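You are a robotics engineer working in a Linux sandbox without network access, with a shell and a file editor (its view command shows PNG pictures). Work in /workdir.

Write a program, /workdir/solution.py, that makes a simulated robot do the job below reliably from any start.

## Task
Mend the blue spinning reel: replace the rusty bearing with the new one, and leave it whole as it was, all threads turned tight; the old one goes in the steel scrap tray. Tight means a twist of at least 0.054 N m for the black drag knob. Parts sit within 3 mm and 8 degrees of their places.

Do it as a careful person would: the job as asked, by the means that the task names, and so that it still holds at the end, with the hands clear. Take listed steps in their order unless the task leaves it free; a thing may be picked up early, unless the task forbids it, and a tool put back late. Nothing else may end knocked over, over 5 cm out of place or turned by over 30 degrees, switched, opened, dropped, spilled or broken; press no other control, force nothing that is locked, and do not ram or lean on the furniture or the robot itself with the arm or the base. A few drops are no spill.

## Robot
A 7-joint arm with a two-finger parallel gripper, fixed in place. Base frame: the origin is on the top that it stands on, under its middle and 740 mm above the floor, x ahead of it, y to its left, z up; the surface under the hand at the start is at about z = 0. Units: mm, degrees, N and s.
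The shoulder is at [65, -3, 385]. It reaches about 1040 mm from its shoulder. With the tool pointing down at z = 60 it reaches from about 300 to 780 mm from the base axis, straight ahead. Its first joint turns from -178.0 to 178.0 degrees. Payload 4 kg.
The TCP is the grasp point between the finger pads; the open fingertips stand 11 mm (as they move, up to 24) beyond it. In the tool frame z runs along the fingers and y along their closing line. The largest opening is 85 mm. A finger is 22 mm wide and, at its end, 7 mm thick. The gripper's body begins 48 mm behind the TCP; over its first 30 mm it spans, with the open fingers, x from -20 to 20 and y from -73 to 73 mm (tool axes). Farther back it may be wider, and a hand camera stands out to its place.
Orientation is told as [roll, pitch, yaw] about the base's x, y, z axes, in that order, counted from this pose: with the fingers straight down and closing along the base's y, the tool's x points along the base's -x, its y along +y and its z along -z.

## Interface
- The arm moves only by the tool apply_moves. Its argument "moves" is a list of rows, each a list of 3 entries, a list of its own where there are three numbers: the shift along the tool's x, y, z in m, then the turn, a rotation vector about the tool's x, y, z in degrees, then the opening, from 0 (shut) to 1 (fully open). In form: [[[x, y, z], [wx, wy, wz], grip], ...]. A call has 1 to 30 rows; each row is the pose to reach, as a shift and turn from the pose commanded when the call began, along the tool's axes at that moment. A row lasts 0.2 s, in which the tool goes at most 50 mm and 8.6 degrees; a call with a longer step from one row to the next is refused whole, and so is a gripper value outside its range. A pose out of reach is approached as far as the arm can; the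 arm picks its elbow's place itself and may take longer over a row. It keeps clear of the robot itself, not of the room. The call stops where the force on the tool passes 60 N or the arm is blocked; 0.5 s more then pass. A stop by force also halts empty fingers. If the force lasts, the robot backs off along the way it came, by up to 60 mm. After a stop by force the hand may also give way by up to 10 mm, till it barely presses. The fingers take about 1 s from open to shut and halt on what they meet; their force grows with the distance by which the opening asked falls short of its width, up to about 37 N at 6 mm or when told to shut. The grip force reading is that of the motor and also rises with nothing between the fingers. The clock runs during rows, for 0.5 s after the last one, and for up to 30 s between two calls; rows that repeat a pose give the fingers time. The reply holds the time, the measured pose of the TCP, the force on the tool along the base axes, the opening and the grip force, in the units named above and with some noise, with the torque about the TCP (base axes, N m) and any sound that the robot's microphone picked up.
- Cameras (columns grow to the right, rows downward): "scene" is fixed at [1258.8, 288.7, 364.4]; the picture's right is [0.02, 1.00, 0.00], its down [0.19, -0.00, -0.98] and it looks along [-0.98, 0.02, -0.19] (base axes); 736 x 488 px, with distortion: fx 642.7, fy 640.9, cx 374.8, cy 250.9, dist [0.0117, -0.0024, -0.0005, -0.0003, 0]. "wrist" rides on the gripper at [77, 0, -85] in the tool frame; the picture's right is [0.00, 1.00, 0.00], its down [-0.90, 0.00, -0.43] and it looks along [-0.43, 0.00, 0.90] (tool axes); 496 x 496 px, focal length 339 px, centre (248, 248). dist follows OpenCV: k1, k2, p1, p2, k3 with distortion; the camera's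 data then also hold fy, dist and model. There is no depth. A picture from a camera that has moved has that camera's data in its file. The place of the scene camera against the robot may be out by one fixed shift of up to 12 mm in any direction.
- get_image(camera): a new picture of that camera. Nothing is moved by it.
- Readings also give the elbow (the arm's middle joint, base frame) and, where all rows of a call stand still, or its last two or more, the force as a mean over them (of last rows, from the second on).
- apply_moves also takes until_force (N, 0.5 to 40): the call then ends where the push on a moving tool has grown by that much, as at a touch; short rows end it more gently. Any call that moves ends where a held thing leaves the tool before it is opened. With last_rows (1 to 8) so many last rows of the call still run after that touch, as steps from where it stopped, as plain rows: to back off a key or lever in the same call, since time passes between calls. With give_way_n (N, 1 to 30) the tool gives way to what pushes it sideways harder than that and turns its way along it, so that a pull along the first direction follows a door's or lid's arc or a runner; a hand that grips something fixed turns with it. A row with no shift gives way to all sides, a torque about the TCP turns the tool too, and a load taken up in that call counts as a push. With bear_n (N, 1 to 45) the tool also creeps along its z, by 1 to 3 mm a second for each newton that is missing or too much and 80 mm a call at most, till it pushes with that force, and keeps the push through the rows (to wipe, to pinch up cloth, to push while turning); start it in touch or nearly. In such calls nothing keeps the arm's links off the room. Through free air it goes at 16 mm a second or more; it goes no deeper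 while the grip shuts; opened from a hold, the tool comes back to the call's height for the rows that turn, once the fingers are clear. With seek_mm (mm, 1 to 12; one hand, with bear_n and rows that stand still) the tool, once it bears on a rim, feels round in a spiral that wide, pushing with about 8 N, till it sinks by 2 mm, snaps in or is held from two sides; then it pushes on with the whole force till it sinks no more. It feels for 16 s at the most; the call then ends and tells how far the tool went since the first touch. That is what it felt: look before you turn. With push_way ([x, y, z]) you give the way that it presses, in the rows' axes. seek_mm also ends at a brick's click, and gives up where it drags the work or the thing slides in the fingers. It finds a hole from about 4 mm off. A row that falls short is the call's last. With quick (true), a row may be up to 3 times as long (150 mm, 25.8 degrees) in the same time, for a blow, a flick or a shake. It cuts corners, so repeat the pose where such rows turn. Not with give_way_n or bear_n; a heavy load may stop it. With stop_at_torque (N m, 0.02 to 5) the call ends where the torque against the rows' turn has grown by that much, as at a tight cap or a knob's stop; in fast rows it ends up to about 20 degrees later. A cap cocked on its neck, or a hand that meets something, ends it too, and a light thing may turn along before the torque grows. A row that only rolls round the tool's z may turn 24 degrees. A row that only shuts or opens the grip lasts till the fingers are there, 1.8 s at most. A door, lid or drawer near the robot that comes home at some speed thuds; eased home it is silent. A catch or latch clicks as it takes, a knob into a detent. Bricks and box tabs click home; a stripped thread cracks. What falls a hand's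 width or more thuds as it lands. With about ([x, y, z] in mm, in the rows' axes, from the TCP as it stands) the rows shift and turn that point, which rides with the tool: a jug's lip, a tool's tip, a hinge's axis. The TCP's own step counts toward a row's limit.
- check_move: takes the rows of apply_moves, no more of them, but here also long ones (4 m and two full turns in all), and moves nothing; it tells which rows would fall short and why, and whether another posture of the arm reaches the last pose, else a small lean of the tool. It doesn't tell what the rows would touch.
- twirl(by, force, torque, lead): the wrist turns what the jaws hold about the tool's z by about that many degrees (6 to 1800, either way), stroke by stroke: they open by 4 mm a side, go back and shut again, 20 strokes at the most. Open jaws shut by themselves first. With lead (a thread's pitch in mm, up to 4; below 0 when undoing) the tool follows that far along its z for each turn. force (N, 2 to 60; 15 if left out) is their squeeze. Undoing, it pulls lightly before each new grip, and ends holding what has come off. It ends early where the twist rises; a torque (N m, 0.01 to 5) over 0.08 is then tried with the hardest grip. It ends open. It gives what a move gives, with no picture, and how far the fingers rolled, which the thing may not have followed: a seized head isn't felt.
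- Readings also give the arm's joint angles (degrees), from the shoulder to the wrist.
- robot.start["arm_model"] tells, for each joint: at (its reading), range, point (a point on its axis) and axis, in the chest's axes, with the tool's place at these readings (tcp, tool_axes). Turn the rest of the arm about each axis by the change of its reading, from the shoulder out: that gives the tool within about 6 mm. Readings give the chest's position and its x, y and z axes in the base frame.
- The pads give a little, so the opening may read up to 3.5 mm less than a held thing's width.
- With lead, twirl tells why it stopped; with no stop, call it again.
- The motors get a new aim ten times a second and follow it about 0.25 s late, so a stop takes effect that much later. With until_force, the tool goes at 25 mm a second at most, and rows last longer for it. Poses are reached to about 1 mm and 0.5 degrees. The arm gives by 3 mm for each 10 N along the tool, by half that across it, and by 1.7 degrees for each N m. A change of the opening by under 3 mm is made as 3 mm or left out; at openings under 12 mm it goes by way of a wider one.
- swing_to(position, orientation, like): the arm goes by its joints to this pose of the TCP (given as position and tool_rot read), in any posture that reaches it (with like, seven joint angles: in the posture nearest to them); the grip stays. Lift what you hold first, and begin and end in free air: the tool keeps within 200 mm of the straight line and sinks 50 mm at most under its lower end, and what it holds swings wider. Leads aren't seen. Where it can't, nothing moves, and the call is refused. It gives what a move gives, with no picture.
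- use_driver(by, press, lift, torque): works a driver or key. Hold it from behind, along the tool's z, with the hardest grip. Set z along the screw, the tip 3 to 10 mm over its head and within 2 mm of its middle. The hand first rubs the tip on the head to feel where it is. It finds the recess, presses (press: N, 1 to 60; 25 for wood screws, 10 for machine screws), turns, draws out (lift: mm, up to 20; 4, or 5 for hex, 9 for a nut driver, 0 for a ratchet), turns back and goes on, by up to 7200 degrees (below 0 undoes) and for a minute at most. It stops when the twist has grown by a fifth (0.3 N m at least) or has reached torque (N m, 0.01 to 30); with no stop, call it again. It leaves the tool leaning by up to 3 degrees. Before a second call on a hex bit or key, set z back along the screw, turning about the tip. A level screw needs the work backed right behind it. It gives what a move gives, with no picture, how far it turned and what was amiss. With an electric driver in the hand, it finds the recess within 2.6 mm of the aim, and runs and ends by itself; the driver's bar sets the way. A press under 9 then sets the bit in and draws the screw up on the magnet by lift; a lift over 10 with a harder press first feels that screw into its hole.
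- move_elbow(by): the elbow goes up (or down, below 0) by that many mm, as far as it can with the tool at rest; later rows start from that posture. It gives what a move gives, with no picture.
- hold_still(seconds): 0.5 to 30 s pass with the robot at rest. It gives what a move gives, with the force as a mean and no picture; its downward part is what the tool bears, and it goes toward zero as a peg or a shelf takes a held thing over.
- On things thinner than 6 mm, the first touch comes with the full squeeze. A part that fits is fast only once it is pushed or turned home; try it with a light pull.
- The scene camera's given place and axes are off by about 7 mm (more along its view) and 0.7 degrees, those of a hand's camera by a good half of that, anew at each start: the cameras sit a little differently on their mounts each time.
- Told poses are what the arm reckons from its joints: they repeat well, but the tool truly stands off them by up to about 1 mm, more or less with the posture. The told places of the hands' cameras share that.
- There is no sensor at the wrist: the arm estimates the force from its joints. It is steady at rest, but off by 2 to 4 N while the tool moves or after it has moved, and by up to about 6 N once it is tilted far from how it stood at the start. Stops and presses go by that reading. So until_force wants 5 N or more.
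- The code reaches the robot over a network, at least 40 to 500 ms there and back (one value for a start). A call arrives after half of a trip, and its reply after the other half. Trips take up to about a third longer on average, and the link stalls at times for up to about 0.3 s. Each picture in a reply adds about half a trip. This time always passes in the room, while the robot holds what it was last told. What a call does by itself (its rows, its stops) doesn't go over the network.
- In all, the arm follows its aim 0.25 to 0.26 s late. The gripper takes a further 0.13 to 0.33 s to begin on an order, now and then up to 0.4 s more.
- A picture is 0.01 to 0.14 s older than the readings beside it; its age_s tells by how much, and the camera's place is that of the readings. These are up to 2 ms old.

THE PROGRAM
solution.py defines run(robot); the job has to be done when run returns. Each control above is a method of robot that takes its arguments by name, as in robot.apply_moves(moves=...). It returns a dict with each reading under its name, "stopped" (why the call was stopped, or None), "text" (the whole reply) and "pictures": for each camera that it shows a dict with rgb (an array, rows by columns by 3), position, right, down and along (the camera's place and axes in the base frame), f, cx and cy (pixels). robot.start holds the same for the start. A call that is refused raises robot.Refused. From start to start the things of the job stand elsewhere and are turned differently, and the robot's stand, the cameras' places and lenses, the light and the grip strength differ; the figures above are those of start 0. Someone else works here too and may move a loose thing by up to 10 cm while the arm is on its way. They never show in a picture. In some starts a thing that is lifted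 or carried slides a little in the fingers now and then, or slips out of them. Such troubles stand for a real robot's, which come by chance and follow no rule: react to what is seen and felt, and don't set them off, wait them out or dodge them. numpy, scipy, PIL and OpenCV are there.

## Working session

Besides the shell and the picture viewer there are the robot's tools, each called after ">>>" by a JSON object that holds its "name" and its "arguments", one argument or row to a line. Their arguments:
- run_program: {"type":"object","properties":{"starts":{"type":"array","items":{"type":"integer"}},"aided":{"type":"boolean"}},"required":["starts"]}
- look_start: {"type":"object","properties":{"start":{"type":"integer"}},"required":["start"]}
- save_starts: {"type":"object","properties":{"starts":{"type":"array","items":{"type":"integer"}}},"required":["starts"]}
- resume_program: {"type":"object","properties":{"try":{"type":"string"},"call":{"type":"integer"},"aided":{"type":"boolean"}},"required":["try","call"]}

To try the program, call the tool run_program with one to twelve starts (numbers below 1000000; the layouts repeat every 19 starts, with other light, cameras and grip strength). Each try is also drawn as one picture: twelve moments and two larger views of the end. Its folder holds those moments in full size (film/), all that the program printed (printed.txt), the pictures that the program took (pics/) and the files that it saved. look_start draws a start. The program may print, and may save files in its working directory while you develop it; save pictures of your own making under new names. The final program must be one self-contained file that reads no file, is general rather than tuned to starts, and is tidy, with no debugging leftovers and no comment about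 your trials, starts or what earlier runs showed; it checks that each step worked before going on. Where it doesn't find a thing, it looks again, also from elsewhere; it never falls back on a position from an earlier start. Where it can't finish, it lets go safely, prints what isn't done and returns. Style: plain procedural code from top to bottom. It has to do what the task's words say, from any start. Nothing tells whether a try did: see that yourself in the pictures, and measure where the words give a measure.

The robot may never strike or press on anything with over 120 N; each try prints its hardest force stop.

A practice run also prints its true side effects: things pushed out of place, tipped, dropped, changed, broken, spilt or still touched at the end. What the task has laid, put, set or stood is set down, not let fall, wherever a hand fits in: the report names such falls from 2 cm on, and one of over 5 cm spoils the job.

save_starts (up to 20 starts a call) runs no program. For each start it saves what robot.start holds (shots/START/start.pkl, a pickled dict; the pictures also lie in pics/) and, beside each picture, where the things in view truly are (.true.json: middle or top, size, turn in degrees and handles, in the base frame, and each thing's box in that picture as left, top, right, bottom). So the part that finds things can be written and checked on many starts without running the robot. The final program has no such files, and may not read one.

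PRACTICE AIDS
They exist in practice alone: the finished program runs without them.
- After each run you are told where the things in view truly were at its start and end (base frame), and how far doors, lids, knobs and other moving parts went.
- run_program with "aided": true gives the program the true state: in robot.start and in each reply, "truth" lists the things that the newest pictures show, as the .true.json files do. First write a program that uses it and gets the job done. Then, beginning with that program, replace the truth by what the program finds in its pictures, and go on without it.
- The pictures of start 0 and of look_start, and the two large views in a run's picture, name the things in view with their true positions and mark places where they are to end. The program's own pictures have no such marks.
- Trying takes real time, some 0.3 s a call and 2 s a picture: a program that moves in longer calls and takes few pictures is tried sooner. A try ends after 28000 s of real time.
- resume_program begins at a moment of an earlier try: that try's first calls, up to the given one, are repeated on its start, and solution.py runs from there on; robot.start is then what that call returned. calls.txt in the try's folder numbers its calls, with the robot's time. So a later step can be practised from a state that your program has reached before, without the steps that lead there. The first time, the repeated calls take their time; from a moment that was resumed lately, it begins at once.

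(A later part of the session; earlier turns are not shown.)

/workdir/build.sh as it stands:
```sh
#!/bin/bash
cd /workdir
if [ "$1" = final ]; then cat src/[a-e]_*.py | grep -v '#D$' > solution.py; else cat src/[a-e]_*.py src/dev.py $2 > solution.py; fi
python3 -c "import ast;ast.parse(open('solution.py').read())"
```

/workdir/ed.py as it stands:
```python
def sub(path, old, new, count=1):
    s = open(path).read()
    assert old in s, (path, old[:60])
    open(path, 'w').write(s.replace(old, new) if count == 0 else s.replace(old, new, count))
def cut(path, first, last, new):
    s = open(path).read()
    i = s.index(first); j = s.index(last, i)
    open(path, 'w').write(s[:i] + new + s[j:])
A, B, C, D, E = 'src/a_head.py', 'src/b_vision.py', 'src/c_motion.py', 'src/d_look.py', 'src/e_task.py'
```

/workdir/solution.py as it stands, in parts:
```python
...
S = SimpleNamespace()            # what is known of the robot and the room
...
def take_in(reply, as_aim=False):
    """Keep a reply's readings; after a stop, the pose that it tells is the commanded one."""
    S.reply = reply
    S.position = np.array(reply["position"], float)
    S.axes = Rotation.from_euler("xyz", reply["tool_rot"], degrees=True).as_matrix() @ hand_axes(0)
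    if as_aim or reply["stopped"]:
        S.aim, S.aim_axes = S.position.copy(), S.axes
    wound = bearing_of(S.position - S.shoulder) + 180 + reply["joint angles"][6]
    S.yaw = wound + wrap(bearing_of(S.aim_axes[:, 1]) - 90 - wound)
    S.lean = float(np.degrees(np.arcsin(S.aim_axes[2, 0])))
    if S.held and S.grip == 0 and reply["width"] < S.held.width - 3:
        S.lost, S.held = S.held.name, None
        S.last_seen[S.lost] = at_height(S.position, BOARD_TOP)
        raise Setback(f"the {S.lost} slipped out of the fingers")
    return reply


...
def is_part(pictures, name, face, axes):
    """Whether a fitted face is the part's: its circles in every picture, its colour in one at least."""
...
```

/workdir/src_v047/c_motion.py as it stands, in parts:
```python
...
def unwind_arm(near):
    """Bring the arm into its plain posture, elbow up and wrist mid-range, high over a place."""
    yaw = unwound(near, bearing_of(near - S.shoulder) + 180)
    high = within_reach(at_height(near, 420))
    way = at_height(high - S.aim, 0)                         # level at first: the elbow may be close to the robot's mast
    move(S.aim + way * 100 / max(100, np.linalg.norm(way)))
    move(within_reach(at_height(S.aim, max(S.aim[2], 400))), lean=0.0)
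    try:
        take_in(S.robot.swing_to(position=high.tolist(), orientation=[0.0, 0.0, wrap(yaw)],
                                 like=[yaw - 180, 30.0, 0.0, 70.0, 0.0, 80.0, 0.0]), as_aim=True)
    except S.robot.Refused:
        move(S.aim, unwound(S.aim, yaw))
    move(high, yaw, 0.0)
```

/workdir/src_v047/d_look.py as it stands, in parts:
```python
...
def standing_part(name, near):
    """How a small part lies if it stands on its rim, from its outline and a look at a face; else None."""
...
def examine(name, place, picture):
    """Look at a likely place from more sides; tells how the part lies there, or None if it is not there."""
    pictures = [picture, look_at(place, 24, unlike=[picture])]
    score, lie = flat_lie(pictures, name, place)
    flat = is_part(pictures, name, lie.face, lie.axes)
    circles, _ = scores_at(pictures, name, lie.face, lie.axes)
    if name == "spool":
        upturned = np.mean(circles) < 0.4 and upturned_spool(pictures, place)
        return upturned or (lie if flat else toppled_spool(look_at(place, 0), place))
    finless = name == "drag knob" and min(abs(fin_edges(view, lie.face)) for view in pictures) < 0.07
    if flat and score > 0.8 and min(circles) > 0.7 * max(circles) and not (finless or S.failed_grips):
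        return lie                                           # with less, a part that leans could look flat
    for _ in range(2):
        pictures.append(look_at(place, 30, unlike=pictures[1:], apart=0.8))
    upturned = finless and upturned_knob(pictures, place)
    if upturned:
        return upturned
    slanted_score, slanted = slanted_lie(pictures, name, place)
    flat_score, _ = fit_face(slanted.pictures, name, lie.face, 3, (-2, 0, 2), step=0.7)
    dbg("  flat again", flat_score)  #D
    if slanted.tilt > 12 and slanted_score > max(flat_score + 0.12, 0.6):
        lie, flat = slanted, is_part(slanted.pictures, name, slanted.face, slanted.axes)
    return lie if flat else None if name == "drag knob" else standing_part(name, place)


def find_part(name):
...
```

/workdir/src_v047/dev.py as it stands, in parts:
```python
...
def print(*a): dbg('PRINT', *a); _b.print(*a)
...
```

```bash
cd /workdir && python3 - <<'EOF'
exec(open('ed.py').read())
sub(C,'''    S.reply = reply
    S.position = np.array''','''    S.reply = reply
    if "leant on" in reply["text"]:
        print("Warning: the arm leant on something.")
    S.position = np.array''')
sub(C,"# level at first: the elbow may be close to the robot's mast","# level at first: the elbow may be near the robot's own body")
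sub(D,'''    return lie if flat else None if name == "drag knob" else standing_part(name, place)
''','''    if flat:
        return lie
    return None if name == "drag knob" else standing_part(name, place)
''')
sub(D,'''        lie, flat = slanted, is_part(slanted.pictures, name, slanted.face, slanted.axes)
    if flat:
        return lie
''','''        if is_part(slanted.pictures, name, slanted.face, slanted.axes):
            return slanted
    elif flat:
        return lie
''')
EOF
./build.sh final && rm -rf src_v050 && cp -r src src_v050 && cp solution.py final_v050.py && python3 lint.py | grep -v "unused local"; grep -n "dbg\|keep(\|#D\|open(" solution.py; awk 'length>130' solution.py | wc -l; diff final_v036.py solution.py | grep "^>" | cut -c3-150
```

```text
unused []
S attrs not initialised ['__dict__', 'aim', 'aim_axes', 'axes', 'lean', 'position', 'reply', 'yaw']
long lines []
0
SPOOL_ENDS = (23.5, 46.5, 66.0)  # and on the ends of the spool
LEAFLET_FOOT = 130.0
LEAFLET_SHAPES = [(0, LEAFLET_FOOT + 200 + 25 * i, 0, 340, 200, 0, min(55 * (i + 1), 270)) for i in range(5)]
def past_leaflet(points):
    """How far points lie beyond the nearest line on which the leaflet's foot may stand."""
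    return (points - at_height(S.reel, 0)) @ heading(S.reel[2] + 90) - LEAFLET_FOOT


def clearance(poses, boxes, balls, leaflet_back=0.0):
        beside = outside(points - leaflet_back * heading(S.reel[2] + 90), placed(shape, S.reel))
        least = min(least, np.maximum(beside, points[:, 2] - shape[6]).min())
    back = max(0, past_leaflet(point) + 0.4 * width)         # the leaflet stands behind whatever lies on the table
        if not reachable(point + offset, axes) or clearance([(point + offset, axes)], boxes, balls, back) <= 0:
        room = clearance(poses, boxes, balls, back)
    if "leant on" in reply["text"]:
        print("Warning: the arm leant on something.")
    way = at_height(high - S.aim, 0)                         # level at first: the elbow may be near the robot's own body
    move(S.aim + way * 100 / max(100, np.linalg.norm(way)))
def look_at(point, slant=12.0, z=TRAVEL_Z, unlike=(), apart=0.35, side=(0, 0, 0)):
    """A picture of a point from above, past the reel, from a side or from a direction unlike other pictures'."""
                + 100 * hidden(view, rim, reel).mean() - 200 * sight(view, point) @ side
    guesses = [guess for guess in guesses
               if guess is not None and 250 < np.linalg.norm(guess[:2]) < 950 and abs(bearing_of(guess)) < 75]
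    guesses += [S.shoulder * (1, 1, 0) + 520 * heading(angle) for angle in (0, 25, -25, 50, -50)]
def likely_places(picture, name, near, thorough):

    def patch_of(colour):
        shade = tint(colours, colour)
        return mean_within(shade, seen, radius < 0.9) - 2 * mean_within(shade, seen, (radius > 1.5) & (radius < 2))

    patch = patch_of("line" if name == "spool" else part["tint"][0])
    if thorough and name == "new bearing":                   # its rim is plain steel, like much else
        patch = np.maximum(patch, patch_of("steel") - 0.3)
    off_limits |= outside(points[::2, ::2], placed(LEAFLET_SHAPES[0], S.reel)) < -max(10, past_leaflet(near) + 20)
def standing_part(name, near):
    """How a small part lies if it stands on its rim, from its outline and a look at a face; else None."""
    part, picture = PARTS[name], look_at(near, 0)
    colours, seen, points = flat_view(picture, at_height(near, floor_under(near) + 1.7 * part["radius"]), 30, 0.7)
    shade = tint(colours, "steel" if name == "new bearing" else part["tint"][0])
    rim = (0, 0, 0, part["height"] / 2, part["radius"] - 1, 0)
    score, pose = fit_outline([(shade, seen, 1, rim, None), (shade, seen, -1, (*rim[:5], 5), rim)],
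                              points, 0.7, 18, range(0, 180, 5))
    middle = at_height(pose, floor_under(pose) + part["radius"])
    for toward in (pose[2], pose[2] + 180) if score > 0.4 else ():
        picture, axes = look_at(middle, 30, side=heading(toward)), tilted(90, toward)
        _, face = fit_face([picture], name, middle + part["height"] / 2 * heading(toward), 5, axes=axes)
        circles, _ = scores_at([picture], name, face, axes)
        if sight(picture, face) @ axes[:, 2] > 0.25 and circles[0] > 0.22:
            return lie_of([picture], in_sight(picture, face, middle[2]), 90.0, toward)
    return None


        if is_part(slanted.pictures, name, slanted.face, slanted.axes):
            return slanted
    elif flat:
        return lie
    return None if name == "drag knob" else standing_part(name, place)
    """Look for a loose part where it was last, then all round; tells how it lies.

    The leaflet's foot is searched last, since the leaflet shows drawings of the parts.
    """
    foot = [at_height(placed((u, LEAFLET_FOOT + 35, 0), S.reel), BOARD_TOP) for u in (-140, 0, 140)]
    searches = [(S.last_seen[name], True)] if name in S.last_seen else []
    searches += [(spot, False) for spot in 2 * tour()] + [(spot, True) for spot in tour() + foot]
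    for spot, thorough in searches:
        for place in likely_places(pictures[-1], name, spot, thorough):
        slant, twist = slant_to(lie, yaw, lean), abs(lie.axes[:, 2] @ heading(yaw + 90))
        if (abs(slant) > 62 and not lie.fallen) or twist > (0.2 if lie.fallen and name != "spool" else 0.08):
            cost += 200 * max(0, twist - 0.08)
    holds = [(0, lie, all_round, part["height"] / 2 if lie.fallen else part["hold"], part["width"], part["opening"])]
        holds = [(0, lie, (fin, fin + 180), *holds[0][3:])] * (not lie.fallen) + [(70, lie, all_round, *KNOB_RIM)]
    if name == "spool" and lie.tilt == 90:                   # or else by its ends; it is set down on its side then
        holds += [(200, lie_of(lie.pictures, lie.face), (lie.toward - 90, lie.toward + 90), *SPOOL_ENDS)]
    for extra, taken_as, yaws, hold, width, opening in holds:
            grip = choose_pose(point, width, opening, grip_options(name, taken_as, yaws), (name, *skip))
                                  slant=slant_to(taken_as, grip.yaw, grip.lean),
    vars(S.held).update(lean=grip.slant, slide=grip.slide, bite=grip.bite, hold=grip.hold)
```

>>> {"name": "run_program", "arguments": {
  "starts": [500,501,502,503,504,505,506,507,508,509,510,511]
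}}

```text
start 500: the program ran to its end; ended at 579 s after 328 calls; force stops 0; side effects: none; picture: runs/050_start500/film.png
truly, at the start (base frame, mm): new bearing middle [619.0, 327.0, 18.0], turned 10.0 degrees; spool with green line middle [477.0, 244.0, 148.0], turned 45.0 degrees; black drag knob middle [477.0, 244.0, 177.0], turned 45.0 degrees; scrap top [711.0, 288.0, 18.0], turned -79.0 degrees
truly, at the end (base frame, mm): spool with green line middle [477.0, 245.0, 148.0], turned 45.0 degrees; black drag knob middle [478.0, 245.0, 177.0], turned 47.0 degrees; rusty bearing middle [708.0, 291.0, 22.0], turned 105.0 degrees; scrap top [711.0, 288.0, 18.0], turned -79.0 degrees; blue spinning reel middle [439.0, 235.0, 94.0], turned 45.0 degrees; reel service board middle [481.0, 227.0, 7.0], turned 45.0 degrees; spinning reel leaflet middle [329.0, 476.0, 133.0], turned 56.0 degrees; steel scrap tray middle [711.0, 288.0, 24.0], turned -79.0 degrees
The drag knob is tight: 0.68 N m.
The reel is mended.

start 501: the program ran to its end; ended at 598 s after 333 calls; force stops 0; side effects: none; picture: runs/050_start501/film.png
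truly, at the start (base frame, mm): new bearing middle [759.0, 75.0, 18.0], turned 105.0 degrees; spool with green line middle [619.0, 103.0, 148.0], turned 45.0 degrees; black drag knob middle [619.0, 103.0, 177.0], turned 45.0 degrees; scrap top [711.0, 206.0, 18.0], turned -178.0 degrees; spinning reel leaflet middle [431.0, 310.0, 133.0], turned 37.0 degrees; blue spinning reel middle [580.0, 93.0, 94.0], turned 45.0 degrees
truly, at the end (base frame, mm): spool with green line middle [620.0, 103.0, 148.0], turned 45.0 degrees; black drag knob middle [620.0, 103.0, 177.0], turned 49.0 degrees; rusty bearing middle [711.0, 208.0, 22.0], turned 0.0 degrees; scrap top [711.0, 206.0, 18.0], turned -178.0 degrees; blue spinning reel middle [582.0, 93.0, 94.0], turned 45.0 degrees; reel service board middle [623.0, 85.0, 7.0], turned 45.0 degrees; steel scrap tray middle [711.0, 206.0, 24.0], turned -178.0 degrees; spinning reel leaflet middle [431.0, 310.0, 133.0], turned 37.0 degrees
The drag knob is tight: 0.41 N m.
The reel is mended.

start 502: the program ran to its end; ended at 777 s after 384 calls; force stops 0; side effects: none; picture: runs/050_start502/film.png
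truly, at the start (base frame, mm): new bearing middle [287.0, 424.0, 18.0], turned -35.0 degrees; spool with green line middle [490.0, 365.0, 148.0], turned 180.0 degrees; black drag knob middle [490.0, 365.0, 177.0], turned -180.0 degrees; scrap top [340.0, 345.0, 18.0], turned -180.0 degrees; spinning reel leaflet middle [409.0, 125.0, 133.0], turned -175.0 degrees; steel scrap tray middle [340.0, 345.0, 24.0], turned -180.0 degrees; blue spinning reel middle [524.0, 345.0, 94.0], turned -180.0 degrees
truly, at the end (base frame, mm): spool with green line middle [490.0, 364.0, 148.0], turned 179.0 degrees; black drag knob middle [490.0, 364.0, 177.0], turned 1.0 degrees; rusty bearing middle [338.0, 343.0, 22.0], turned -180.0 degrees; scrap top [340.0, 345.0, 18.0], turned 180.0 degrees; blue spinning reel middle [524.0, 344.0, 94.0], turned -180.0 degrees; steel scrap tray middle [340.0, 345.0, 24.0], turned 180.0 degrees; reel service board middle [500.0, 380.0, 7.0], turned 180.0 degrees; spinning reel leaflet middle [409.0, 125.0, 133.0], turned -175.0 degrees
the click gear does not come to rest on its seat; trying again
The drag knob is tight: 0.34 N m.
The reel is mended.

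start 503: the program ran to its end; ended at 607 s after 370 calls; force stops 0; side effects: none; picture: runs/050_start503/film.png
truly, at the start (base frame, mm): new bearing middle [650.0, 80.0, 18.0], turned -85.0 degrees; spool with green line middle [583.0, 138.0, 148.0], turned 45.0 degrees; black drag knob middle [583.0, 138.0, 177.0], turned 45.0 degrees; scrap top [801.0, 219.0, 18.0], turned 146.0 degrees; spinning reel leaflet middle [342.0, 290.0, 133.0], turned 40.0 degrees; blue spinning reel middle [545.0, 128.0, 94.0], turned 45.0 degrees; reel service board middle [587.0, 120.0, 7.0], turned 45.0 degrees
truly, at the end (base frame, mm): spool with green line middle [582.0, 138.0, 148.0], turned 45.0 degrees; black drag knob middle [583.0, 138.0, 177.0], turned 48.0 degrees; rusty bearing middle [825.0, 239.0, 14.0], turned -47.0 degrees; scrap top [802.0, 220.0, 17.0], turned 146.0 degrees; blue spinning reel middle [544.0, 128.0, 94.0], turned 45.0 degrees; reel service board middle [586.0, 120.0, 7.0], turned 45.0 degrees; spinning reel leaflet middle [342.0, 290.0, 133.0], turned 40.0 degrees; steel scrap tray middle [804.0, 222.0, 23.0], turned 146.0 degrees
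the new bearing slipped out of the fingers; trying again
The drag knob is tight: 0.46 N m.
The reel is mended.

start 504: the program ran to its end; ended at 613 s after 336 calls; force stops 0; side effects: none; picture: runs/050_start504/film.png
truly, at the start (base frame, mm): new bearing middle [303.0, 473.0, 18.0], turned -126.0 degrees; spool with green line middle [490.0, 365.0, 148.0], turned 180.0 degrees; black drag knob middle [490.0, 365.0, 177.0], turned 180.0 degrees; scrap top [355.0, 342.0, 18.0], turned 163.0 degrees; blue spinning reel middle [524.0, 345.0, 94.0], turned 180.0 degrees; spinning reel leaflet middle [488.0, 109.0, 133.0], turned -173.0 degrees; steel scrap tray middle [355.0, 342.0, 24.0], turned 163.0 degrees; reel service board middle [500.0, 380.0, 7.0], turned 180.0 degrees
truly, at the end (base frame, mm): spool with green line middle [489.0, 365.0, 148.0], turned -179.0 degrees; black drag knob middle [489.0, 365.0, 177.0], turned 1.0 degrees; rusty bearing middle [355.0, 340.0, 22.0], turned 149.0 degrees; scrap top [354.0, 342.0, 18.0], turned 163.0 degrees; blue spinning reel middle [523.0, 344.0, 94.0], turned -180.0 degrees; steel scrap tray middle [354.0, 342.0, 24.0], turned 163.0 degrees; reel service board middle [499.0, 380.0, 7.0], turned 180.0 degrees; spinning reel leaflet middle [488.0, 109.0, 133.0], turned -173.0 degrees
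The drag knob is tight: 0.37 N m.
The reel is mended.

start 505: the program ran to its end; ended at 606 s after 338 calls; force stops 0; side effects: none; picture: runs/050_start505/film.png
truly, at the start (base frame, mm): new bearing middle [772.0, 112.0, 18.0], turned 79.0 degrees; spool with green line middle [619.0, 103.0, 148.0], turned 45.0 degrees; black drag knob middle [619.0, 103.0, 177.0], turned 45.0 degrees; scrap top [701.0, 203.0, 18.0], turned -9.0 degrees; spinning reel leaflet middle [441.0, 296.0, 133.0], turned 42.0 degrees; blue spinning reel middle [580.0, 93.0, 94.0], turned 45.0 degrees
truly, at the end (base frame, mm): spool with green line middle [617.0, 102.0, 148.0], turned 45.0 degrees; black drag knob middle [618.0, 102.0, 177.0], turned 48.0 degrees; rusty bearing middle [698.0, 203.0, 22.0], turned 165.0 degrees; scrap top [700.0, 203.0, 18.0], turned -9.0 degrees; blue spinning reel middle [580.0, 93.0, 94.0], turned 45.0 degrees; reel service board middle [622.0, 85.0, 7.0], turned 45.0 degrees; spinning reel leaflet middle [441.0, 296.0, 133.0], turned 42.0 degrees; steel scrap tray middle [700.0, 203.0, 24.0], turned -9.0 degrees
The drag knob is tight: 0.44 N m.
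The reel is mended.

start 506: the program ran to its end; ended at 620 s after 334 calls; force stops 0; side effects: none; picture: runs/050_start506/film.png
truly, at the start (base frame, mm): new bearing middle [613.0, 285.0, 18.0], turned 117.0 degrees; spool with green line middle [548.0, 173.0, 148.0], turned 45.0 degrees; black drag knob middle [548.0, 173.0, 177.0], turned 45.0 degrees; scrap top [758.0, 167.0, 15.0], turned 60.0 degrees; blue spinning reel middle [510.0, 164.0, 94.0], turned 45.0 degrees; reel service board middle [552.0, 156.0, 7.0], turned 45.0 degrees
truly, at the end (base frame, mm): spool with green line middle [548.0, 173.0, 148.0], turned 45.0 degrees; black drag knob middle [548.0, 173.0, 177.0], turned 48.0 degrees; rusty bearing middle [757.0, 170.0, 20.0], turned 58.0 degrees; scrap top [759.0, 166.0, 15.0], turned 60.0 degrees; blue spinning reel middle [510.0, 164.0, 94.0], turned 45.0 degrees; reel service board middle [551.0, 156.0, 7.0], turned 45.0 degrees; spinning reel leaflet middle [410.0, 399.0, 133.0], turned 54.0 degrees; steel scrap tray middle [760.0, 165.0, 21.0], turned 60.0 degrees
The drag knob is tight: 0.37 N m.
The reel is mended.

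start 507: the program ran to its end; ended at 732 s after 371 calls; force stops 0; side effects: none; picture: runs/050_start507/film.png
truly, at the start (base frame, mm): new bearing middle [370.0, 514.0, 11.0], turned 155.0 degrees; spool with green line middle [490.0, 365.0, 148.0], turned 180.0 degrees; black drag knob middle [490.0, 365.0, 177.0], turned 180.0 degrees; scrap top [361.0, 384.0, 18.0], turned 5.0 degrees; steel scrap tray middle [361.0, 384.0, 24.0], turned 5.0 degrees; blue spinning reel middle [524.0, 345.0, 94.0], turned -180.0 degrees; reel service board middle [500.0, 380.0, 7.0], turned -180.0 degrees; spinning reel leaflet middle [544.0, 104.0, 133.0], turned -179.0 degrees
truly, at the end (base frame, mm): spool with green line middle [490.0, 363.0, 148.0], turned 180.0 degrees; black drag knob middle [489.0, 364.0, 177.0], turned 2.0 degrees; rusty bearing middle [362.0, 382.0, 22.0], turned -150.0 degrees; scrap top [361.0, 383.0, 18.0], turned 5.0 degrees; blue spinning reel middle [523.0, 344.0, 94.0], turned -180.0 degrees; steel scrap tray middle [361.0, 383.0, 24.0], turned 5.0 degrees; reel service board middle [500.0, 379.0, 7.0], turned 180.0 degrees; spinning reel leaflet middle [544.0, 104.0, 133.0], turned -179.0 degrees
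The drag knob is tight: 0.62 N m.
The reel is mended.

start 508: the program ran to its end; ended at 554 s after 325 calls; force stops 0; side effects: none; picture: runs/050_start508/film.png
truly, at the start (base frame, mm): new bearing middle [705.0, 108.0, 18.0], turned 114.0 degrees; spool with green line middle [548.0, 32.0, 148.0], turned 45.0 degrees; black drag knob middle [548.0, 32.0, 177.0], turned 45.0 degrees; scrap top [640.0, 152.0, 18.0], turned 45.0 degrees; blue spinning reel middle [510.0, 22.0, 94.0], turned 45.0 degrees
truly, at the end (base frame, mm): spool with green line middle [549.0, 32.0, 148.0], turned 45.0 degrees; black drag knob middle [548.0, 32.0, 177.0], turned 48.0 degrees; rusty bearing middle [641.0, 154.0, 22.0], turned 45.0 degrees; scrap top [640.0, 152.0, 18.0], turned 45.0 degrees; blue spinning reel middle [510.0, 23.0, 94.0], turned 45.0 degrees; reel service board middle [552.0, 14.0, 7.0], turned 45.0 degrees; spinning reel leaflet middle [378.0, 195.0, 133.0], turned 45.0 degrees; steel scrap tray middle [640.0, 152.0, 24.0], turned 45.0 degrees
The drag knob is tight: 0.65 N m.
The reel is mended.

start 509: the program ran to its end; ended at 687 s after 394 calls; force stops 0; side effects: none; picture: runs/050_start509/film.png
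truly, at the start (base frame, mm): new bearing middle [686.0, 115.0, 18.0], turned 18.0 degrees; spool with green line middle [583.0, 138.0, 148.0], turned 45.0 degrees; black drag knob middle [583.0, 138.0, 177.0], turned 45.0 degrees; scrap top [698.0, 240.0, 18.0], turned 64.0 degrees; spinning reel leaflet middle [434.0, 357.0, 133.0], turned 47.0 degrees; blue spinning reel middle [545.0, 128.0, 94.0], turned 45.0 degrees
truly, at the end (base frame, mm): spool with green line middle [585.0, 137.0, 148.0], turned 46.0 degrees; black drag knob middle [585.0, 137.0, 177.0], turned 47.0 degrees; rusty bearing middle [699.0, 240.0, 22.0], turned 60.0 degrees; scrap top [699.0, 239.0, 18.0], turned 64.0 degrees; blue spinning reel middle [546.0, 128.0, 94.0], turned 45.0 degrees; reel service board middle [588.0, 120.0, 7.0], turned 45.0 degrees; spinning reel leaflet middle [434.0, 357.0, 133.0], turned 47.0 degrees; steel scrap tray middle [699.0, 239.0, 24.0], turned 64.0 degrees
The drag knob is tight: 0.55 N m.
The reel is mended.

start 510: the program ran to its end; ended at 625 s after 354 calls; force stops 0; side effects: none; picture: runs/050_start510/film.png
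truly, at the start (base frame, mm): new bearing middle [384.0, 361.0, 18.0], turned -19.0 degrees; spool with green line middle [490.0, 365.0, 148.0], turned 180.0 degrees; black drag knob middle [490.0, 365.0, 177.0], turned 180.0 degrees; scrap top [283.0, 478.0, 18.0], turned -27.0 degrees; spinning reel leaflet middle [517.0, 89.0, 133.0], turned 178.0 degrees
truly, at the end (base frame, mm): spool with green line middle [490.0, 366.0, 148.0], turned 179.0 degrees; black drag knob middle [490.0, 366.0, 177.0], turned 1.0 degrees; rusty bearing middle [286.0, 485.0, 22.0], turned 150.0 degrees; scrap top [283.0, 479.0, 18.0], turned -27.0 degrees; blue spinning reel middle [524.0, 345.0, 94.0], turned 180.0 degrees; reel service board middle [500.0, 380.0, 7.0], turned 180.0 degrees; steel scrap tray middle [283.0, 479.0, 24.0], turned -27.0 degrees; spinning reel leaflet middle [517.0, 89.0, 133.0], turned 178.0 degrees
The drag knob is tight: 0.64 N m.
The reel is mended.

start 511: the program ran to its end; ended at 601 s after 343 calls; force stops 0; side effects: none; picture: runs/050_start511/film.png
truly, at the start (base frame, mm): new bearing middle [695.0, 230.0, 4.0], turned 16.0 degrees; spool with green line middle [477.0, 244.0, 148.0], turned 45.0 degrees; black drag knob middle [477.0, 244.0, 177.0], turned 45.0 degrees; scrap top [569.0, 364.0, 18.0], turned 45.0 degrees; spinning reel leaflet middle [311.0, 466.0, 133.0], turned 42.0 degrees; blue spinning reel middle [439.0, 234.0, 94.0], turned 45.0 degrees
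truly, at the end (base frame, mm): spool with green line middle [478.0, 244.0, 148.0], turned 45.0 degrees; black drag knob middle [478.0, 245.0, 177.0], turned 47.0 degrees; rusty bearing middle [571.0, 368.0, 22.0], turned 45.0 degrees; scrap top [570.0, 365.0, 18.0], turned 45.0 degrees; blue spinning reel middle [440.0, 235.0, 94.0], turned 45.0 degrees; reel service board middle [481.0, 227.0, 7.0], turned 45.0 degrees; spinning reel leaflet middle [311.0, 466.0, 133.0], turned 42.0 degrees; steel scrap tray middle [570.0, 365.0, 24.0], turned 45.0 degrees
The drag knob is tight: 0.63 N m.
The reel is mended.
```

```bash
cd /workdir && cmp solution.py final_v050.py && echo same && wc -l solution.py && cat verify.py && ls && ls -d */ | head -50
```

```text
same
1644 solution.py
import sys
exec(open('pl.py').read())
# usage: verify.py run  start:shaftx,shafty,trayx,trayy ...
run=sys.argv[1]; rows=[]
for a in sys.argv[2:]:
    s,v=a.split(':'); sx,sy,tx,ty=map(float,v.split(','))
    r=f'{run}_start{s}'; ns=sorted(int(f.split('/')[-1][:3]) for f in glob.glob(f'runs/{r}/pics/*_wrist.png'))
    P={n:loadp(r,n) for n in ns}
    def crop(p,c,half):
        u,v=project(p,c); 
        if not(20<u<476 and 20<v<330): return None
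        h=int(half*p['f']/np.linalg.norm(p['position']-c)); u,v=int(u),int(v)
        return cv2.resize(cv2.copyMakeBorder(p['raw'],h,h,h,h,0)[v:v+2*h,u:u+2*h],(130,130),interpolation=cv2.INTER_CUBIC)
    def label(im,t): im=im.copy(); cv2.putText(im,t,(2,12),0,0.42,(255,255,0),1); return im
    out=[]
    for name in ('rusty bearing','new bearing','click gear','spool','drag knob'):
        c=np.array([sx,sy,PARTS[name]['seat']+PARTS[name]['face']]); best=None
        for n in ns:
            if crop(P[n],c,30) is None or np.linalg.norm(P[n]['position']-c)>260: continue
            sc,_=fit_face([P[n]],name,c,7)
            if sc>{'drag knob':0.7,'spool':0.6}.get(name,0.75): best=n
        out.append(label(crop(P[best],c,32),f'{s} #{best}') if best else np.zeros((130,130,3),np.uint8))
    c=np.array([tx,ty,22.]); seen=[n for n in ns if crop(P[n],c,60) is not None and sight(P[n],c)[2]>0.8]
    out.append(label(crop(P[seen[-1]],c,60),f'#{seen[-1]}/{ns[-1]}'))
    rows+=out
show(rows,'m.png',12)
S1.png
S2.png
W.png
body.py
build.sh
e1.py
e2.py
ed.py
final_v036.py
final_v050.py
fix.py
lib0.py
lint.py
m.png
m1.png
m2.png
mkres.py
mont.py
moved.py
mp.py
pics
pl.py
probe1004.py
res.py
runs
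shots
solution.py
src
src_v015
src_v016
src_v019
src_v021
src_v022
src_v036
src_v047
src_v050
start0
t1.py
t10.py
t11.py
t12.py
t13.py
t14.py
t15.py
t16.py
t17.py
t18.py
t19.py
t2.py
t20.py
t21.py
t22.py
t23.py
t24.py
t25.py
t26.py
t27.py
t28.py
t29.py
t3.py
t30.py
t31.py
t32.py
t33.py
t34.py
t35.py
t4.py
t45.py
t46.py
t47.py
t5.py
t6.py
t7.py
t8.py
t9.py
v.py
verify.py
vis0.py
pics/
runs/
shots/
src/
src_v015/
src_v016/
src_v019/
src_v021/
src_v022/
src_v036/
src_v047/
src_v050/
start0/
```

```bash
cd /workdir && ls runs | tail -15 && ls runs/050_start502 runs/050_start503 && cat runs/050_start502/printed.txt && cat runs/050_start503/printed.txt
```

```text
047_start125
048_start1004
049_start1004
050_start500
050_start501
050_start502
050_start503
050_start504
050_start505
050_start506
050_start507
050_start508
050_start509
050_start510
050_start511
runs/050_start502:
calls.txt
film
film.png
pics
printed.txt
solution.py

runs/050_start503:
calls.txt
film
film.png
pics
printed.txt
solution.py
the click gear does not come to rest on its seat; trying again
The drag knob is tight: 0.34 N m.
The reel is mended.
the new bearing slipped out of the fingers; trying again
The drag knob is tight: 0.46 N m.
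The reel is mended.
```

```bash
cd /workdir && sed -n 1,420p solution.py
```

```text
"""Replace the rusty bearing of the blue spinning reel.

The drag knob, the spool and the click gear come off the shaft and are parked on the board,
the rusty bearing goes into the scrap tray, and the reel is built up again on the new bearing.
Lengths are in mm and angles in degrees, in the base frame unless a comment says otherwise.
"""
import itertools
import math
from types import SimpleNamespace

import cv2
import numpy as np
from scipy.optimize import least_squares
from scipy.spatial.transform import Rotation

UP = np.array([0.0, 0.0, 1.0])
BOARD_TOP, STAND_TOP, TRAY_FLOOR, SHAFT_TOP = 14.0, 32.0, 18.0, 174.0
TRAVEL_Z = 232.0                 # the fingertips pass over the reel when the TCP is this high
THREAD_PITCH, THREAD_LENGTH = 1.0, 4.925
MAT_COLOUR = (0.59, 1.0, 0.78)   # red, green and blue of the board's mat in white light
TIGHT_TWIST = 0.3                # N m; well over the 0.054 asked and over the reading's noise

# seat: height of the part's underside on the reel. face: height of its round pattern over its
# underside. hold: height at which it is gripped. width: what the jaws read when they hold it.
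# edges: radii of the face's circles. tint: a colour, its band, and the bands that lack it.
BEARING = dict(seat=128.0, face=9.0, height=9.0, radius=10.0, hold=4.5, width=19.7, opening=32.0,
               edges=(3.2, 5.0, 8.0, 10.0))
PARTS = {
    "drag knob": dict(seat=169.0, face=5.0, height=16.0, radius=17.5, hold=10.8, width=6.5, opening=24.0,
                      edges=(13.3, 16.7), tint=("dark", (7.0, 13.0), [(19.5, 24.0)])),
    "spool": dict(seat=125.0, face=44.5, height=47.0, radius=28.5, hold=39.0, width=56.3, opening=72.0,
                  edges=(3.8, 9.5, 13.7, 18.2, 28.0), tint=("steel", (6.0, 26.0), [(30.0, 36.0)])),
    "click gear": dict(seat=137.0, face=9.0, height=9.0, radius=12.0, hold=4.5, width=24.3, opening=36.0,
                       edges=(3.3, 11.4), tint=("brass", (4.0, 11.0), [(0.0, 2.8), (12.5, 15.0)])),
    "rusty bearing": dict(BEARING, tint=("rust", (3.5, 10.0), [(11.0, 14.0)])),
    "new bearing": dict(BEARING, tint=("blue", (5.2, 7.8), [(3.2, 4.8), (8.3, 10.0)])),
    "knob's underside": dict(edges=(2.8, 17.0), tint=("dark", (5.0, 15.0), [(19.5, 24.0)])),
    "spool's skirt": dict(edges=(25.1, 26.7), tint=("steel", (6.0, 24.0), [(28.5, 34.0)])),
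    "collar": dict(seat=128.0, face=0.0, radius=7.5, edges=(7.5,), tint=("brass", (3.5, 7.0), [(8.0, 11.0)])),
}
KNOB_RIM = (4.5, 35.0, 47.0)     # hold, width and opening for a grip on the knob's rim
SPOOL_ENDS = (23.5, 46.5, 66.0)  # and on the ends of the spool

# The reel is told from its shaft, with x toward the bail and y toward the crank.
# Rods have a radius and corners: the post, leg, body, rotor, rotor arms, bail, crank and handle.
REEL_RODS = [(14, [(-95, 0, 32), (-95, 0, 126)]), (11, [(-85, 0, 86), (-20, 0, 78)]),
             (24, [(-2, 0, 58), (-2, 0, 80)]), (31, [(0, 0, 116), (0, 0, 162)]),
             (10, [(0, -37, 134), (0, -34, 104), (0, 34, 104), (0, 38, 134), (21, 51, 138)]),
             (4, [(0, -46, 134), (26, -41, 138), (45, -25, 142), (55, 2, 144), (50, 28, 143), (36, 46, 140)]),
             (7, [(-2, 20, 72), (-2, 38, 72), (-59, 60, 72)]), (11, [(-59, 74, 72), (-59, 88, 72)])]
# Shapes are rounded boxes: x, y, yaw, half length, half width, rounding, top.
STAND = (-37, 0, 0, 77, 48, 10, STAND_TOP)
# The leaflet leans away from the board's edge on the side of the crank.
LEAFLET_FOOT = 130.0
LEAFLET_SHAPES = [(0, LEAFLET_FOOT + 200 + 25 * i, 0, 340, 200, 0, min(55 * (i + 1), 270)) for i in range(5)]
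BOARD_HALF, TRAY_HALF, TRAY_TOP = (220, 125), (45, 40), 34.0

S = SimpleNamespace()            # what is known of the robot and the room


class Setback(Exception):
    """A step went wrong in a way that another attempt may put right."""


class GiveUp(Exception):
    """The job cannot be finished."""


# ---------------------------------------------------------------- geometry

def wrap(angle, period=360.0):
    return (angle + period / 2) % period - period / 2


def heading(angle):
    return np.array([np.cos(np.radians(angle)), np.sin(np.radians(angle)), 0.0])


def bearing_of(vector):
    return float(np.degrees(np.arctan2(vector[1], vector[0])))


def at_height(point, z):
    return np.array([point[0], point[1], z], float)


def placed(shape, pose):
    """A shape that is told in the frame of pose (x, y, yaw), in the base frame."""
    x, y, _ = at_height(pose, 0) + shape[0] * heading(pose[2]) + shape[1] * heading(pose[2] + 90)
    return (x, y, shape[2] + pose[2], *shape[3:])


def outside(points, shape):
    """How far points lie outside a shape, seen from above (negative inside)."""
    offset = np.asarray(points)[..., :2] - shape[:2]
    along = np.abs(offset @ heading(shape[2])[:2]) - shape[3]
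    across = np.abs(offset @ heading(shape[2] + 90)[:2]) - shape[4]
    corner = np.hypot(np.maximum(along, 0), np.maximum(across, 0))
    return corner + np.minimum(np.maximum(along, across), 0) - shape[5]


def disc(radius):
    return (0, 0, 0, 0, 0, radius)


def box(half, grow=0.0, rounding=0.0):
    return (0, 0, 0, half[0] - rounding + grow, half[1] - rounding + grow, rounding)


def rods_as_balls(rods, pose):
    """Balls (x, y, z, radius) in the base frame that fill rods told in the frame of pose."""
    return np.array([(*placed((x, y, 0), pose)[:2], z, radius) for radius, corners in rods
                     for start, end in zip(corners, corners[1:])
                     for x, y, z in np.linspace(start, end, 2 + int(math.dist(start, end) / max(5, 0.6 * radius)))])


def gap_to(points, balls):
    """How far points lie from the nearest of some balls, seen from above."""
    return np.min([np.linalg.norm(points[..., :2] - ball[:2], axis=-1) - ball[3] for ball in balls], axis=0)


def tilted(tilt, toward):
    """Axes of a face whose normal (the third column) leans by tilt toward a direction."""
    return Rotation.from_rotvec(tilt * heading(toward + 90), degrees=True).as_matrix()


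# ---------------------------------------------------------------- pictures

def camera(picture, error=None):
    """Place and axes of a picture's camera, less the error of its mount."""
    error = picture["error"] if error is None else error
    axes = np.array([picture["right"], picture["down"], picture["along"]]).T
    return picture["position"] + axes @ error[:3], axes @ Rotation.from_rotvec(error[3:], degrees=True).as_matrix()


def project(picture, points, error=None):
    origin, axes = camera(picture, error)
    local = (np.asarray(points, float) - origin) @ axes
    return local[..., :2] / np.maximum(local[..., 2:], 1.0) * picture["f"] + (picture["cx"], picture["cy"])


def sight(picture, point):
    """The direction from a point to a picture's camera."""
    return (camera(picture)[0] - point) / math.dist(camera(picture)[0], point)


def in_sight(picture, point, z):
    """The point at height z that a picture shows where it shows another point."""
    return point + sight(picture, point) * (z - point[2]) / sight(picture, point)[2]


def grid(half, step):
    count = int(round(half / step))
    return np.stack(np.meshgrid(*[np.arange(-count, count + 1) * step] * 2), axis=-1)


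def flat_view(picture, centre, half, step, axes=np.eye(3)):
    """The picture laid onto a plane through centre: its colours, what of it is seen, its points."""
    points = centre + grid(half, step) @ axes[:, :2].T
    pixels = project(picture, points).astype(np.float32)
    colours = cv2.remap(picture["rgb"], pixels, None, cv2.INTER_LINEAR, cv2.BORDER_REPLICATE)
    seen = cv2.remap(picture["clear"], pixels, None, cv2.INTER_NEAREST) > 0
    return colours, seen, points


def tint(colours, name):
    """How much each pixel is of the named colour, from 0 to 1."""
    def ramp(value, low, high):
        return np.clip((value - low) / (high - low), 0, 1).astype(np.float32)

    red, green, blue = np.moveaxis(colours, -1, 0)
    total = red + green + blue + 30
    if name == "mat":
        return ramp(np.minimum(green - red, 2 * (green - blue)) / total, 0.05, 0.10)
    if name == "line":
        return ramp((green - np.maximum(red, 1.6 * blue)) / total, 0.05, 0.15)
    if name == "blue":
        return ramp((blue - np.maximum(red, green)) / total, 0.02, 0.14)
    if name == "rust":
        return ramp((red - green) / total, 0.09, 0.18)
    if name == "brass":                                      # it glares white when it mirrors the light
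        return np.maximum(ramp((np.minimum(red, green) - blue) / total, 0.10, 0.20), ramp(green, 225, 245))
    if name == "steel":
        return ramp(np.ptp(colours, axis=-1) / total, 0.10, 0.05)
    return ramp(colours.max(axis=-1), 110, 60) * (1 - tint(colours, "mat"))


def balanced(rgb):
    """A picture's colours without the cast of the light and the camera, as the mat shows it."""
    colours = rgb.astype(np.float32)
    mat = colours[tint(cv2.GaussianBlur(colours, (0, 0), 1.5), "mat") > 0.8]
    if len(mat) < 3000:
        return colours
    usual = np.median(mat, axis=0)
    return np.minimum(colours * (usual[1] / usual * MAT_COLOUR).astype(np.float32), 255)


def sweep(image, kernel):
    return cv2.filter2D(image.astype(np.float32), -1, kernel.astype(np.float32), borderType=cv2.BORDER_CONSTANT)


def mean_within(values, seen, region):
    """At each place, the mean of the seen values in a region round it; less where little is seen."""
    return sweep(values * seen, region) / np.maximum(sweep(seen, region), 0.6 * region.sum())


def peak(score, points):
    """The highest score and its place, refined between the grid's points."""
    row, column = np.unravel_index(np.argmax(score), score.shape)
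    place = points[row, column].copy()
    if 0 < row < score.shape[0] - 1 and 0 < column < score.shape[1] - 1:
        for before, after in (((row - 1, column), (row + 1, column)), ((row, column - 1), (row, column + 1))):
            bend = 2 * score[row, column] - score[before] - score[after]
            if bend > 1e-9:
                place += (points[after] - points[before]) * (score[after] - score[before]) / (4 * bend)
    return float(score[row, column]), place


def face_scores(picture, name, centre, reach, step, axes=np.eye(3)):
    """How well a part's face fits at each place near centre: by its circles and by its colour."""
    part = PARTS[name]
    colour, band, other_bands = part["tint"]
    size = other_bands[-1][1]
    colours, seen, points = flat_view(picture, centre, reach + size, step, axes)
    offsets = grid(size, step)
    radius = np.hypot(offsets[..., 0], offsets[..., 1])
    outward = np.exp(2j * np.arctan2(offsets[..., 1], offsets[..., 0]))

    pixel = np.linalg.norm(camera(picture)[0] - centre) / picture["f"]
    soft = cv2.GaussianBlur(np.log(colours + 25), (0, 0), max(0.6, (0.8 if name == "click gear" else 0.3) / step))
    slope = (cv2.Sobel(soft, -1, 1, 0) + 1j * cv2.Sobel(soft, -1, 0, 1)) / (8 * step)
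    weak = (0.12 if name == "click gear" else 0.10) / max(pixel, 0.5)
    lines = (slope ** 2).sum(axis=-1) / ((np.abs(slope) ** 2).sum(axis=-1) + weak ** 2) * seen
    rings = [np.exp(-0.5 * ((radius - edge) / (0.6 * step + 0.2)) ** 2) for edge in part["edges"]]
    kernel = sum(ring / ring.sum() * edge for ring, edge in zip(rings, np.sqrt(part["edges"])))
    kernel /= kernel.sum()

    def within(limits):
        return np.clip(np.minimum(radius - limits[0], limits[1] - radius) / step + 0.5, 0, 1)

    circles = 0.0
    if name == "drag knob" and pixel < 0.7:                  # the ticks of its scale run across the circles
        ticks = np.clip(1.2 - np.abs(radius - 14.9), 0, 1)
        kernel = 0.5 * kernel - ticks / ticks.sum()
    elif name == "drag knob":                                # from afar they make a band of edges that run any way
        circles = 0.5 * (mean_within(np.abs(lines), seen, within((13.5, 17.5)))
                         - mean_within(np.abs(lines), seen, within(other_bands[-1])))
    circles += sweep(lines.real, kernel * outward.real) + sweep(lines.imag, kernel * outward.imag)

    shade = tint(colours, colour)
    inside = mean_within(shade, seen, within(band))
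    contrast = inside - mean_within(shade, seen, sum(within(other) for other in other_bands))
    inner = (slice(len(radius) // 2, -(len(radius) // 2)),) * 2
    return circles[inner], contrast[inner], points[inner]


def fit_face(pictures, name, centre, reach, rises=(0.0,), axes=np.eye(3), step=0.5):
    """The place near centre at which a part's face fits all the pictures best, and its score."""
    best = (-np.inf, centre)
    for rise in rises:
        maps = [face_scores(picture, name, centre + rise * axes[:, 2], reach, step, axes) for picture in pictures]
        score = np.mean([circles + 0.5 * contrast for circles, contrast, _ in maps], axis=0)
        best = max(best, peak(score, maps[0][2]), key=lambda found: found[0])
    return best


def fit_distance(pictures, name, near, reach, rises, step=0.5):
    """As fit_face, but tries places that lie higher or lower along the first picture's line of sight."""
    fits = [fit_face(pictures, name, in_sight(pictures[0], near, near[2] + rise), reach, step=step) for rise in rises]
    return max(fits, key=lambda found: found[0])


def fin_edges(picture, face):
    """The run of the edges in the middle of the knob, as a complex number: their strength, and twice their angle."""
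    colours, _, _ = flat_view(picture, face + 7 * UP, 12, 0.3)
    soft = cv2.GaussianBlur(np.log(colours.mean(axis=-1) + 25), (0, 0), 1.5)
    slope = cv2.Sobel(soft, -1, 1, 0) + 1j * cv2.Sobel(soft, -1, 0, 1)
    return (slope[np.linalg.norm(grid(12, 0.3), axis=-1) < 8.5] ** 2).mean()


def fin_direction(picture, face):
    return float(np.degrees(np.angle(fin_edges(picture, face))) / 2 + 90)


def spool_spin(picture, face):
    """How the spool is turned, to within a third of a turn, from the three holes round its bore."""
    colours, _, _ = flat_view(picture, face, 9, 0.25)
    holes = cv2.morphologyEx(np.log(colours.mean(axis=-1) + 25), cv2.MORPH_BLACKHAT, np.ones((11, 11)))
    offsets = grid(9, 0.25) @ (1, 1j)
    ring = np.abs(np.abs(offsets) - 6.3) < 1.0
    return float(np.degrees(np.angle((holes * offsets ** 3)[ring].sum())) / 3)


def fit_outline(layers, points, step, size, yaws, allowed=True):
    """The pose (x, y, yaw) at which shapes fit colour maps best, and its score.

    Each layer is (map, seen, weight, shape, hole): the map's mean within shape, less hole.
    """
    offsets = grid(size, step)
    best = (-np.inf, None)
    for yaw in yaws:
        score = 0
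        for values, seen, weight, shape, hole in layers:
            region = np.clip(0.5 - outside(offsets, placed(shape, (0, 0, yaw))) / step, 0, 1)
            if hole:
                region *= np.clip(0.5 + outside(offsets, placed(hole, (0, 0, yaw))) / step, 0, 1)
            score = score + weight * mean_within(values, seen, region)
        value, place = peak(np.where(allowed, score, -1.0), points)
        if value > best[0]:
            best = (value, np.array([place[0], place[1], yaw]))
    return best


def mat_middle(picture):
    """The middle of the largest patch of green mat in a picture, or None."""
    mat = tint(cv2.GaussianBlur(picture["rgb"], (0, 0), 1.5), "mat") > 0.7
    mat = cv2.morphologyEx((mat & (picture["clear"] > 0)).astype(np.uint8), cv2.MORPH_OPEN, np.ones((5, 5)))
    count, labels, stats, _ = cv2.connectedComponentsWithStats(mat)
    if count < 2 or stats[1:, cv2.CC_STAT_AREA].max() < 1500:
        return None
    rows, columns = np.nonzero(labels == 1 + np.argmax(stats[1:, cv2.CC_STAT_AREA]))
    origin, axes = camera(picture)
    rays = np.stack([columns - picture["cx"], rows - picture["cy"], np.full(len(rows), picture["f"])], -1) @ axes.T
    rays = rays[rays[:, 2] < -0.05 * picture["f"]]
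    if len(rays) < 1000:
        return None
    spots = origin + rays * (BOARD_TOP - origin[2]) / rays[:, 2:]
    return at_height(cv2.minAreaRect(spots[:, :2].astype(np.float32))[0], BOARD_TOP)


def fit_board(picture, near):
    colours, seen, points = flat_view(picture, at_height(near, BOARD_TOP), 420, 4)
    mat = tint(colours, "mat")
    layers = [(mat, seen, 1, box(BOARD_HALF, -3), box(BOARD_HALF, -27)),
              (mat, seen, -1, box(BOARD_HALF, 21), box(BOARD_HALF, -3))]
    _, pose = fit_outline(layers, points, 4, 290, range(0, 180, 6))
    return fit_outline(layers, points, 4, 290, pose[2] + np.arange(-4, 4.1, 1))


def fit_reel(picture, near):
    """The reel's pose from its grey stand, its blue leg and the black cap of its post."""
    def layer(z, colour):
        colours, seen, points = flat_view(picture, at_height(near, z), 330, 3)
        return tint(colours, colour), seen, points

    mat, seen, points = layer(STAND_TOP, "mat")
    blue, dark = layer(95, "blue")[:2], layer(133, "dark")[:2]
    leg, cap = (-55, 0, 0, 18, 0, 4), (-95, 0, 0, 0, 0, 11)
    layers = [(mat, seen, 1.0, (*STAND[:5], 24), STAND), (mat, seen, -1.0, STAND, (*STAND[:3], 62, 33, 10)),
              (*blue, 0.5, leg, None), (*blue, -0.5, (-55, 0, 0, 18, 24, 0), (-55, 0, 0, 20, 11, 0)),
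              (*dark, 0.4, cap, None), (*dark, -0.4, (*cap[:5], 24), (*cap[:5], 16)),
              (*layer(122, "mat")[:2], -0.5, disc(20), None)]
    _, pose = fit_outline(layers, points, 3, 160, range(0, 360, 6))
    return fit_outline(layers, points, 3, 160, pose[2] + np.arange(-4, 4.1, 1))


def hidden(picture, points, balls):
    """Which points the balls hide from the picture's camera, or nearly hide."""
    origin = camera(picture)[0]
    rays = (points - origin) / np.linalg.norm(points - origin, axis=-1, keepdims=True)
    covered = np.zeros(points.shape[:-1], bool)
    for *centre, radius in balls:
        distance = np.linalg.norm(centre - origin)
        covered |= rays @ (centre - origin) > np.sqrt(max(distance ** 2 - (radius + 2) ** 2, 0))
    return covered


def fit_tray(picture, near, reach):
    """The tray: a steel-coloured box with none of that colour round it."""
    colours, seen, points = flat_view(picture, at_height(near, TRAY_TOP - 7), reach + 75, 2.5)
    steel = tint(colours, "steel")
    seen &= ~hidden(picture, points, np.r_[reel_balls(), part_balls(skip=("rusty bearing",))])
    seen &= outside(points, placed(STAND, S.reel)) > 3
    allowed = (outside(points, placed(box(BOARD_HALF), S.board)) < 90) & (outside(points, placed(STAND, S.reel)) > 25)
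    allowed &= (outside(points, placed(LEAFLET_SHAPES[0], S.reel)) > 15) & (outside(points, (*near[:2], 0, 0, 0, reach)) < 0)
    layers = [(steel, seen, 1, box(TRAY_HALF, -3, 8), None),
              (1 - steel, seen, 1, box(TRAY_HALF, 18, 12), box(TRAY_HALF, 5, 10))]
    score, pose = fit_outline(layers, points, 2.5, 85, range(0, 180, 10), allowed)
    return score - 1, pose


# ---------------------------------------------------------------- the hand and what is in its way

def hand_axes(yaw, lean=0.0):
    """Tool axes for fingers that point down; a positive lean tips them toward the camera's side."""
    return Rotation.from_euler("ZY", [yaw, lean], degrees=True).as_matrix() @ np.diag([-1.0, 1.0, -1.0])


def tip_reach(width):
    """How far the fingertips stand beyond the TCP at an opening."""
    return float(np.interp(width, [20, 38, 50, 60, 72, 85], [24.4, 23.1, 21.3, 19.3, 15.8, 11.0]))


def hand_boxes(opening, tip):
    """Boxes round the half of the hand on the side of the tool's y: the limits of x, y and z of each.

    They are the fingertip, finger, linkage, knuckles, body, plug, camera, its bracket and the wrist.
    """
    half = opening / 2
    return np.array([(-11, 11, half, half + 7, tip - 7, tip), (-12, 12, half, half + 14, tip - 42, tip - 7),
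                     (-20, 20, 0, half + 32, -48, tip - 42), (-20, 20, 0, 73, -95, -48), (-38, 38, 0, 40, -143, -90),
                     (-56, -30, 0, 20, -143, -83), (64, 102, 0, 26, -143, -76), (0, 80, 0, 46, -175, -143),
                     (-48, 48, 0, 48, -340, -143)]).reshape(-1, 3, 2)


def reel_balls():
    return np.zeros((0, 4)) if S.reel is None else rods_as_balls(REEL_RODS, S.reel)


def part_balls(skip=()):
    balls = [(*place + PARTS[name]["height"] / 2 * UP, np.hypot(PARTS[name]["radius"], PARTS[name]["height"] / 2))
             for name, place in S.places.items() if name not in skip]
    return np.reshape(balls + S.blocked, (-1, 4))


def tray_balls():
    if S.tray is None:
        return np.zeros((0, 4))
    corners = [(x * (TRAY_HALF[0] - 1), y * (TRAY_HALF[1] - 1)) for x, y in ((1, 1), (1, -1), (-1, -1), (-1, 1), (1, 1))]
    return rods_as_balls([(4, [(x, y, z) for x, y in corners]) for z in (TRAY_TOP - 10, TRAY_TOP + 1)], S.tray)
```

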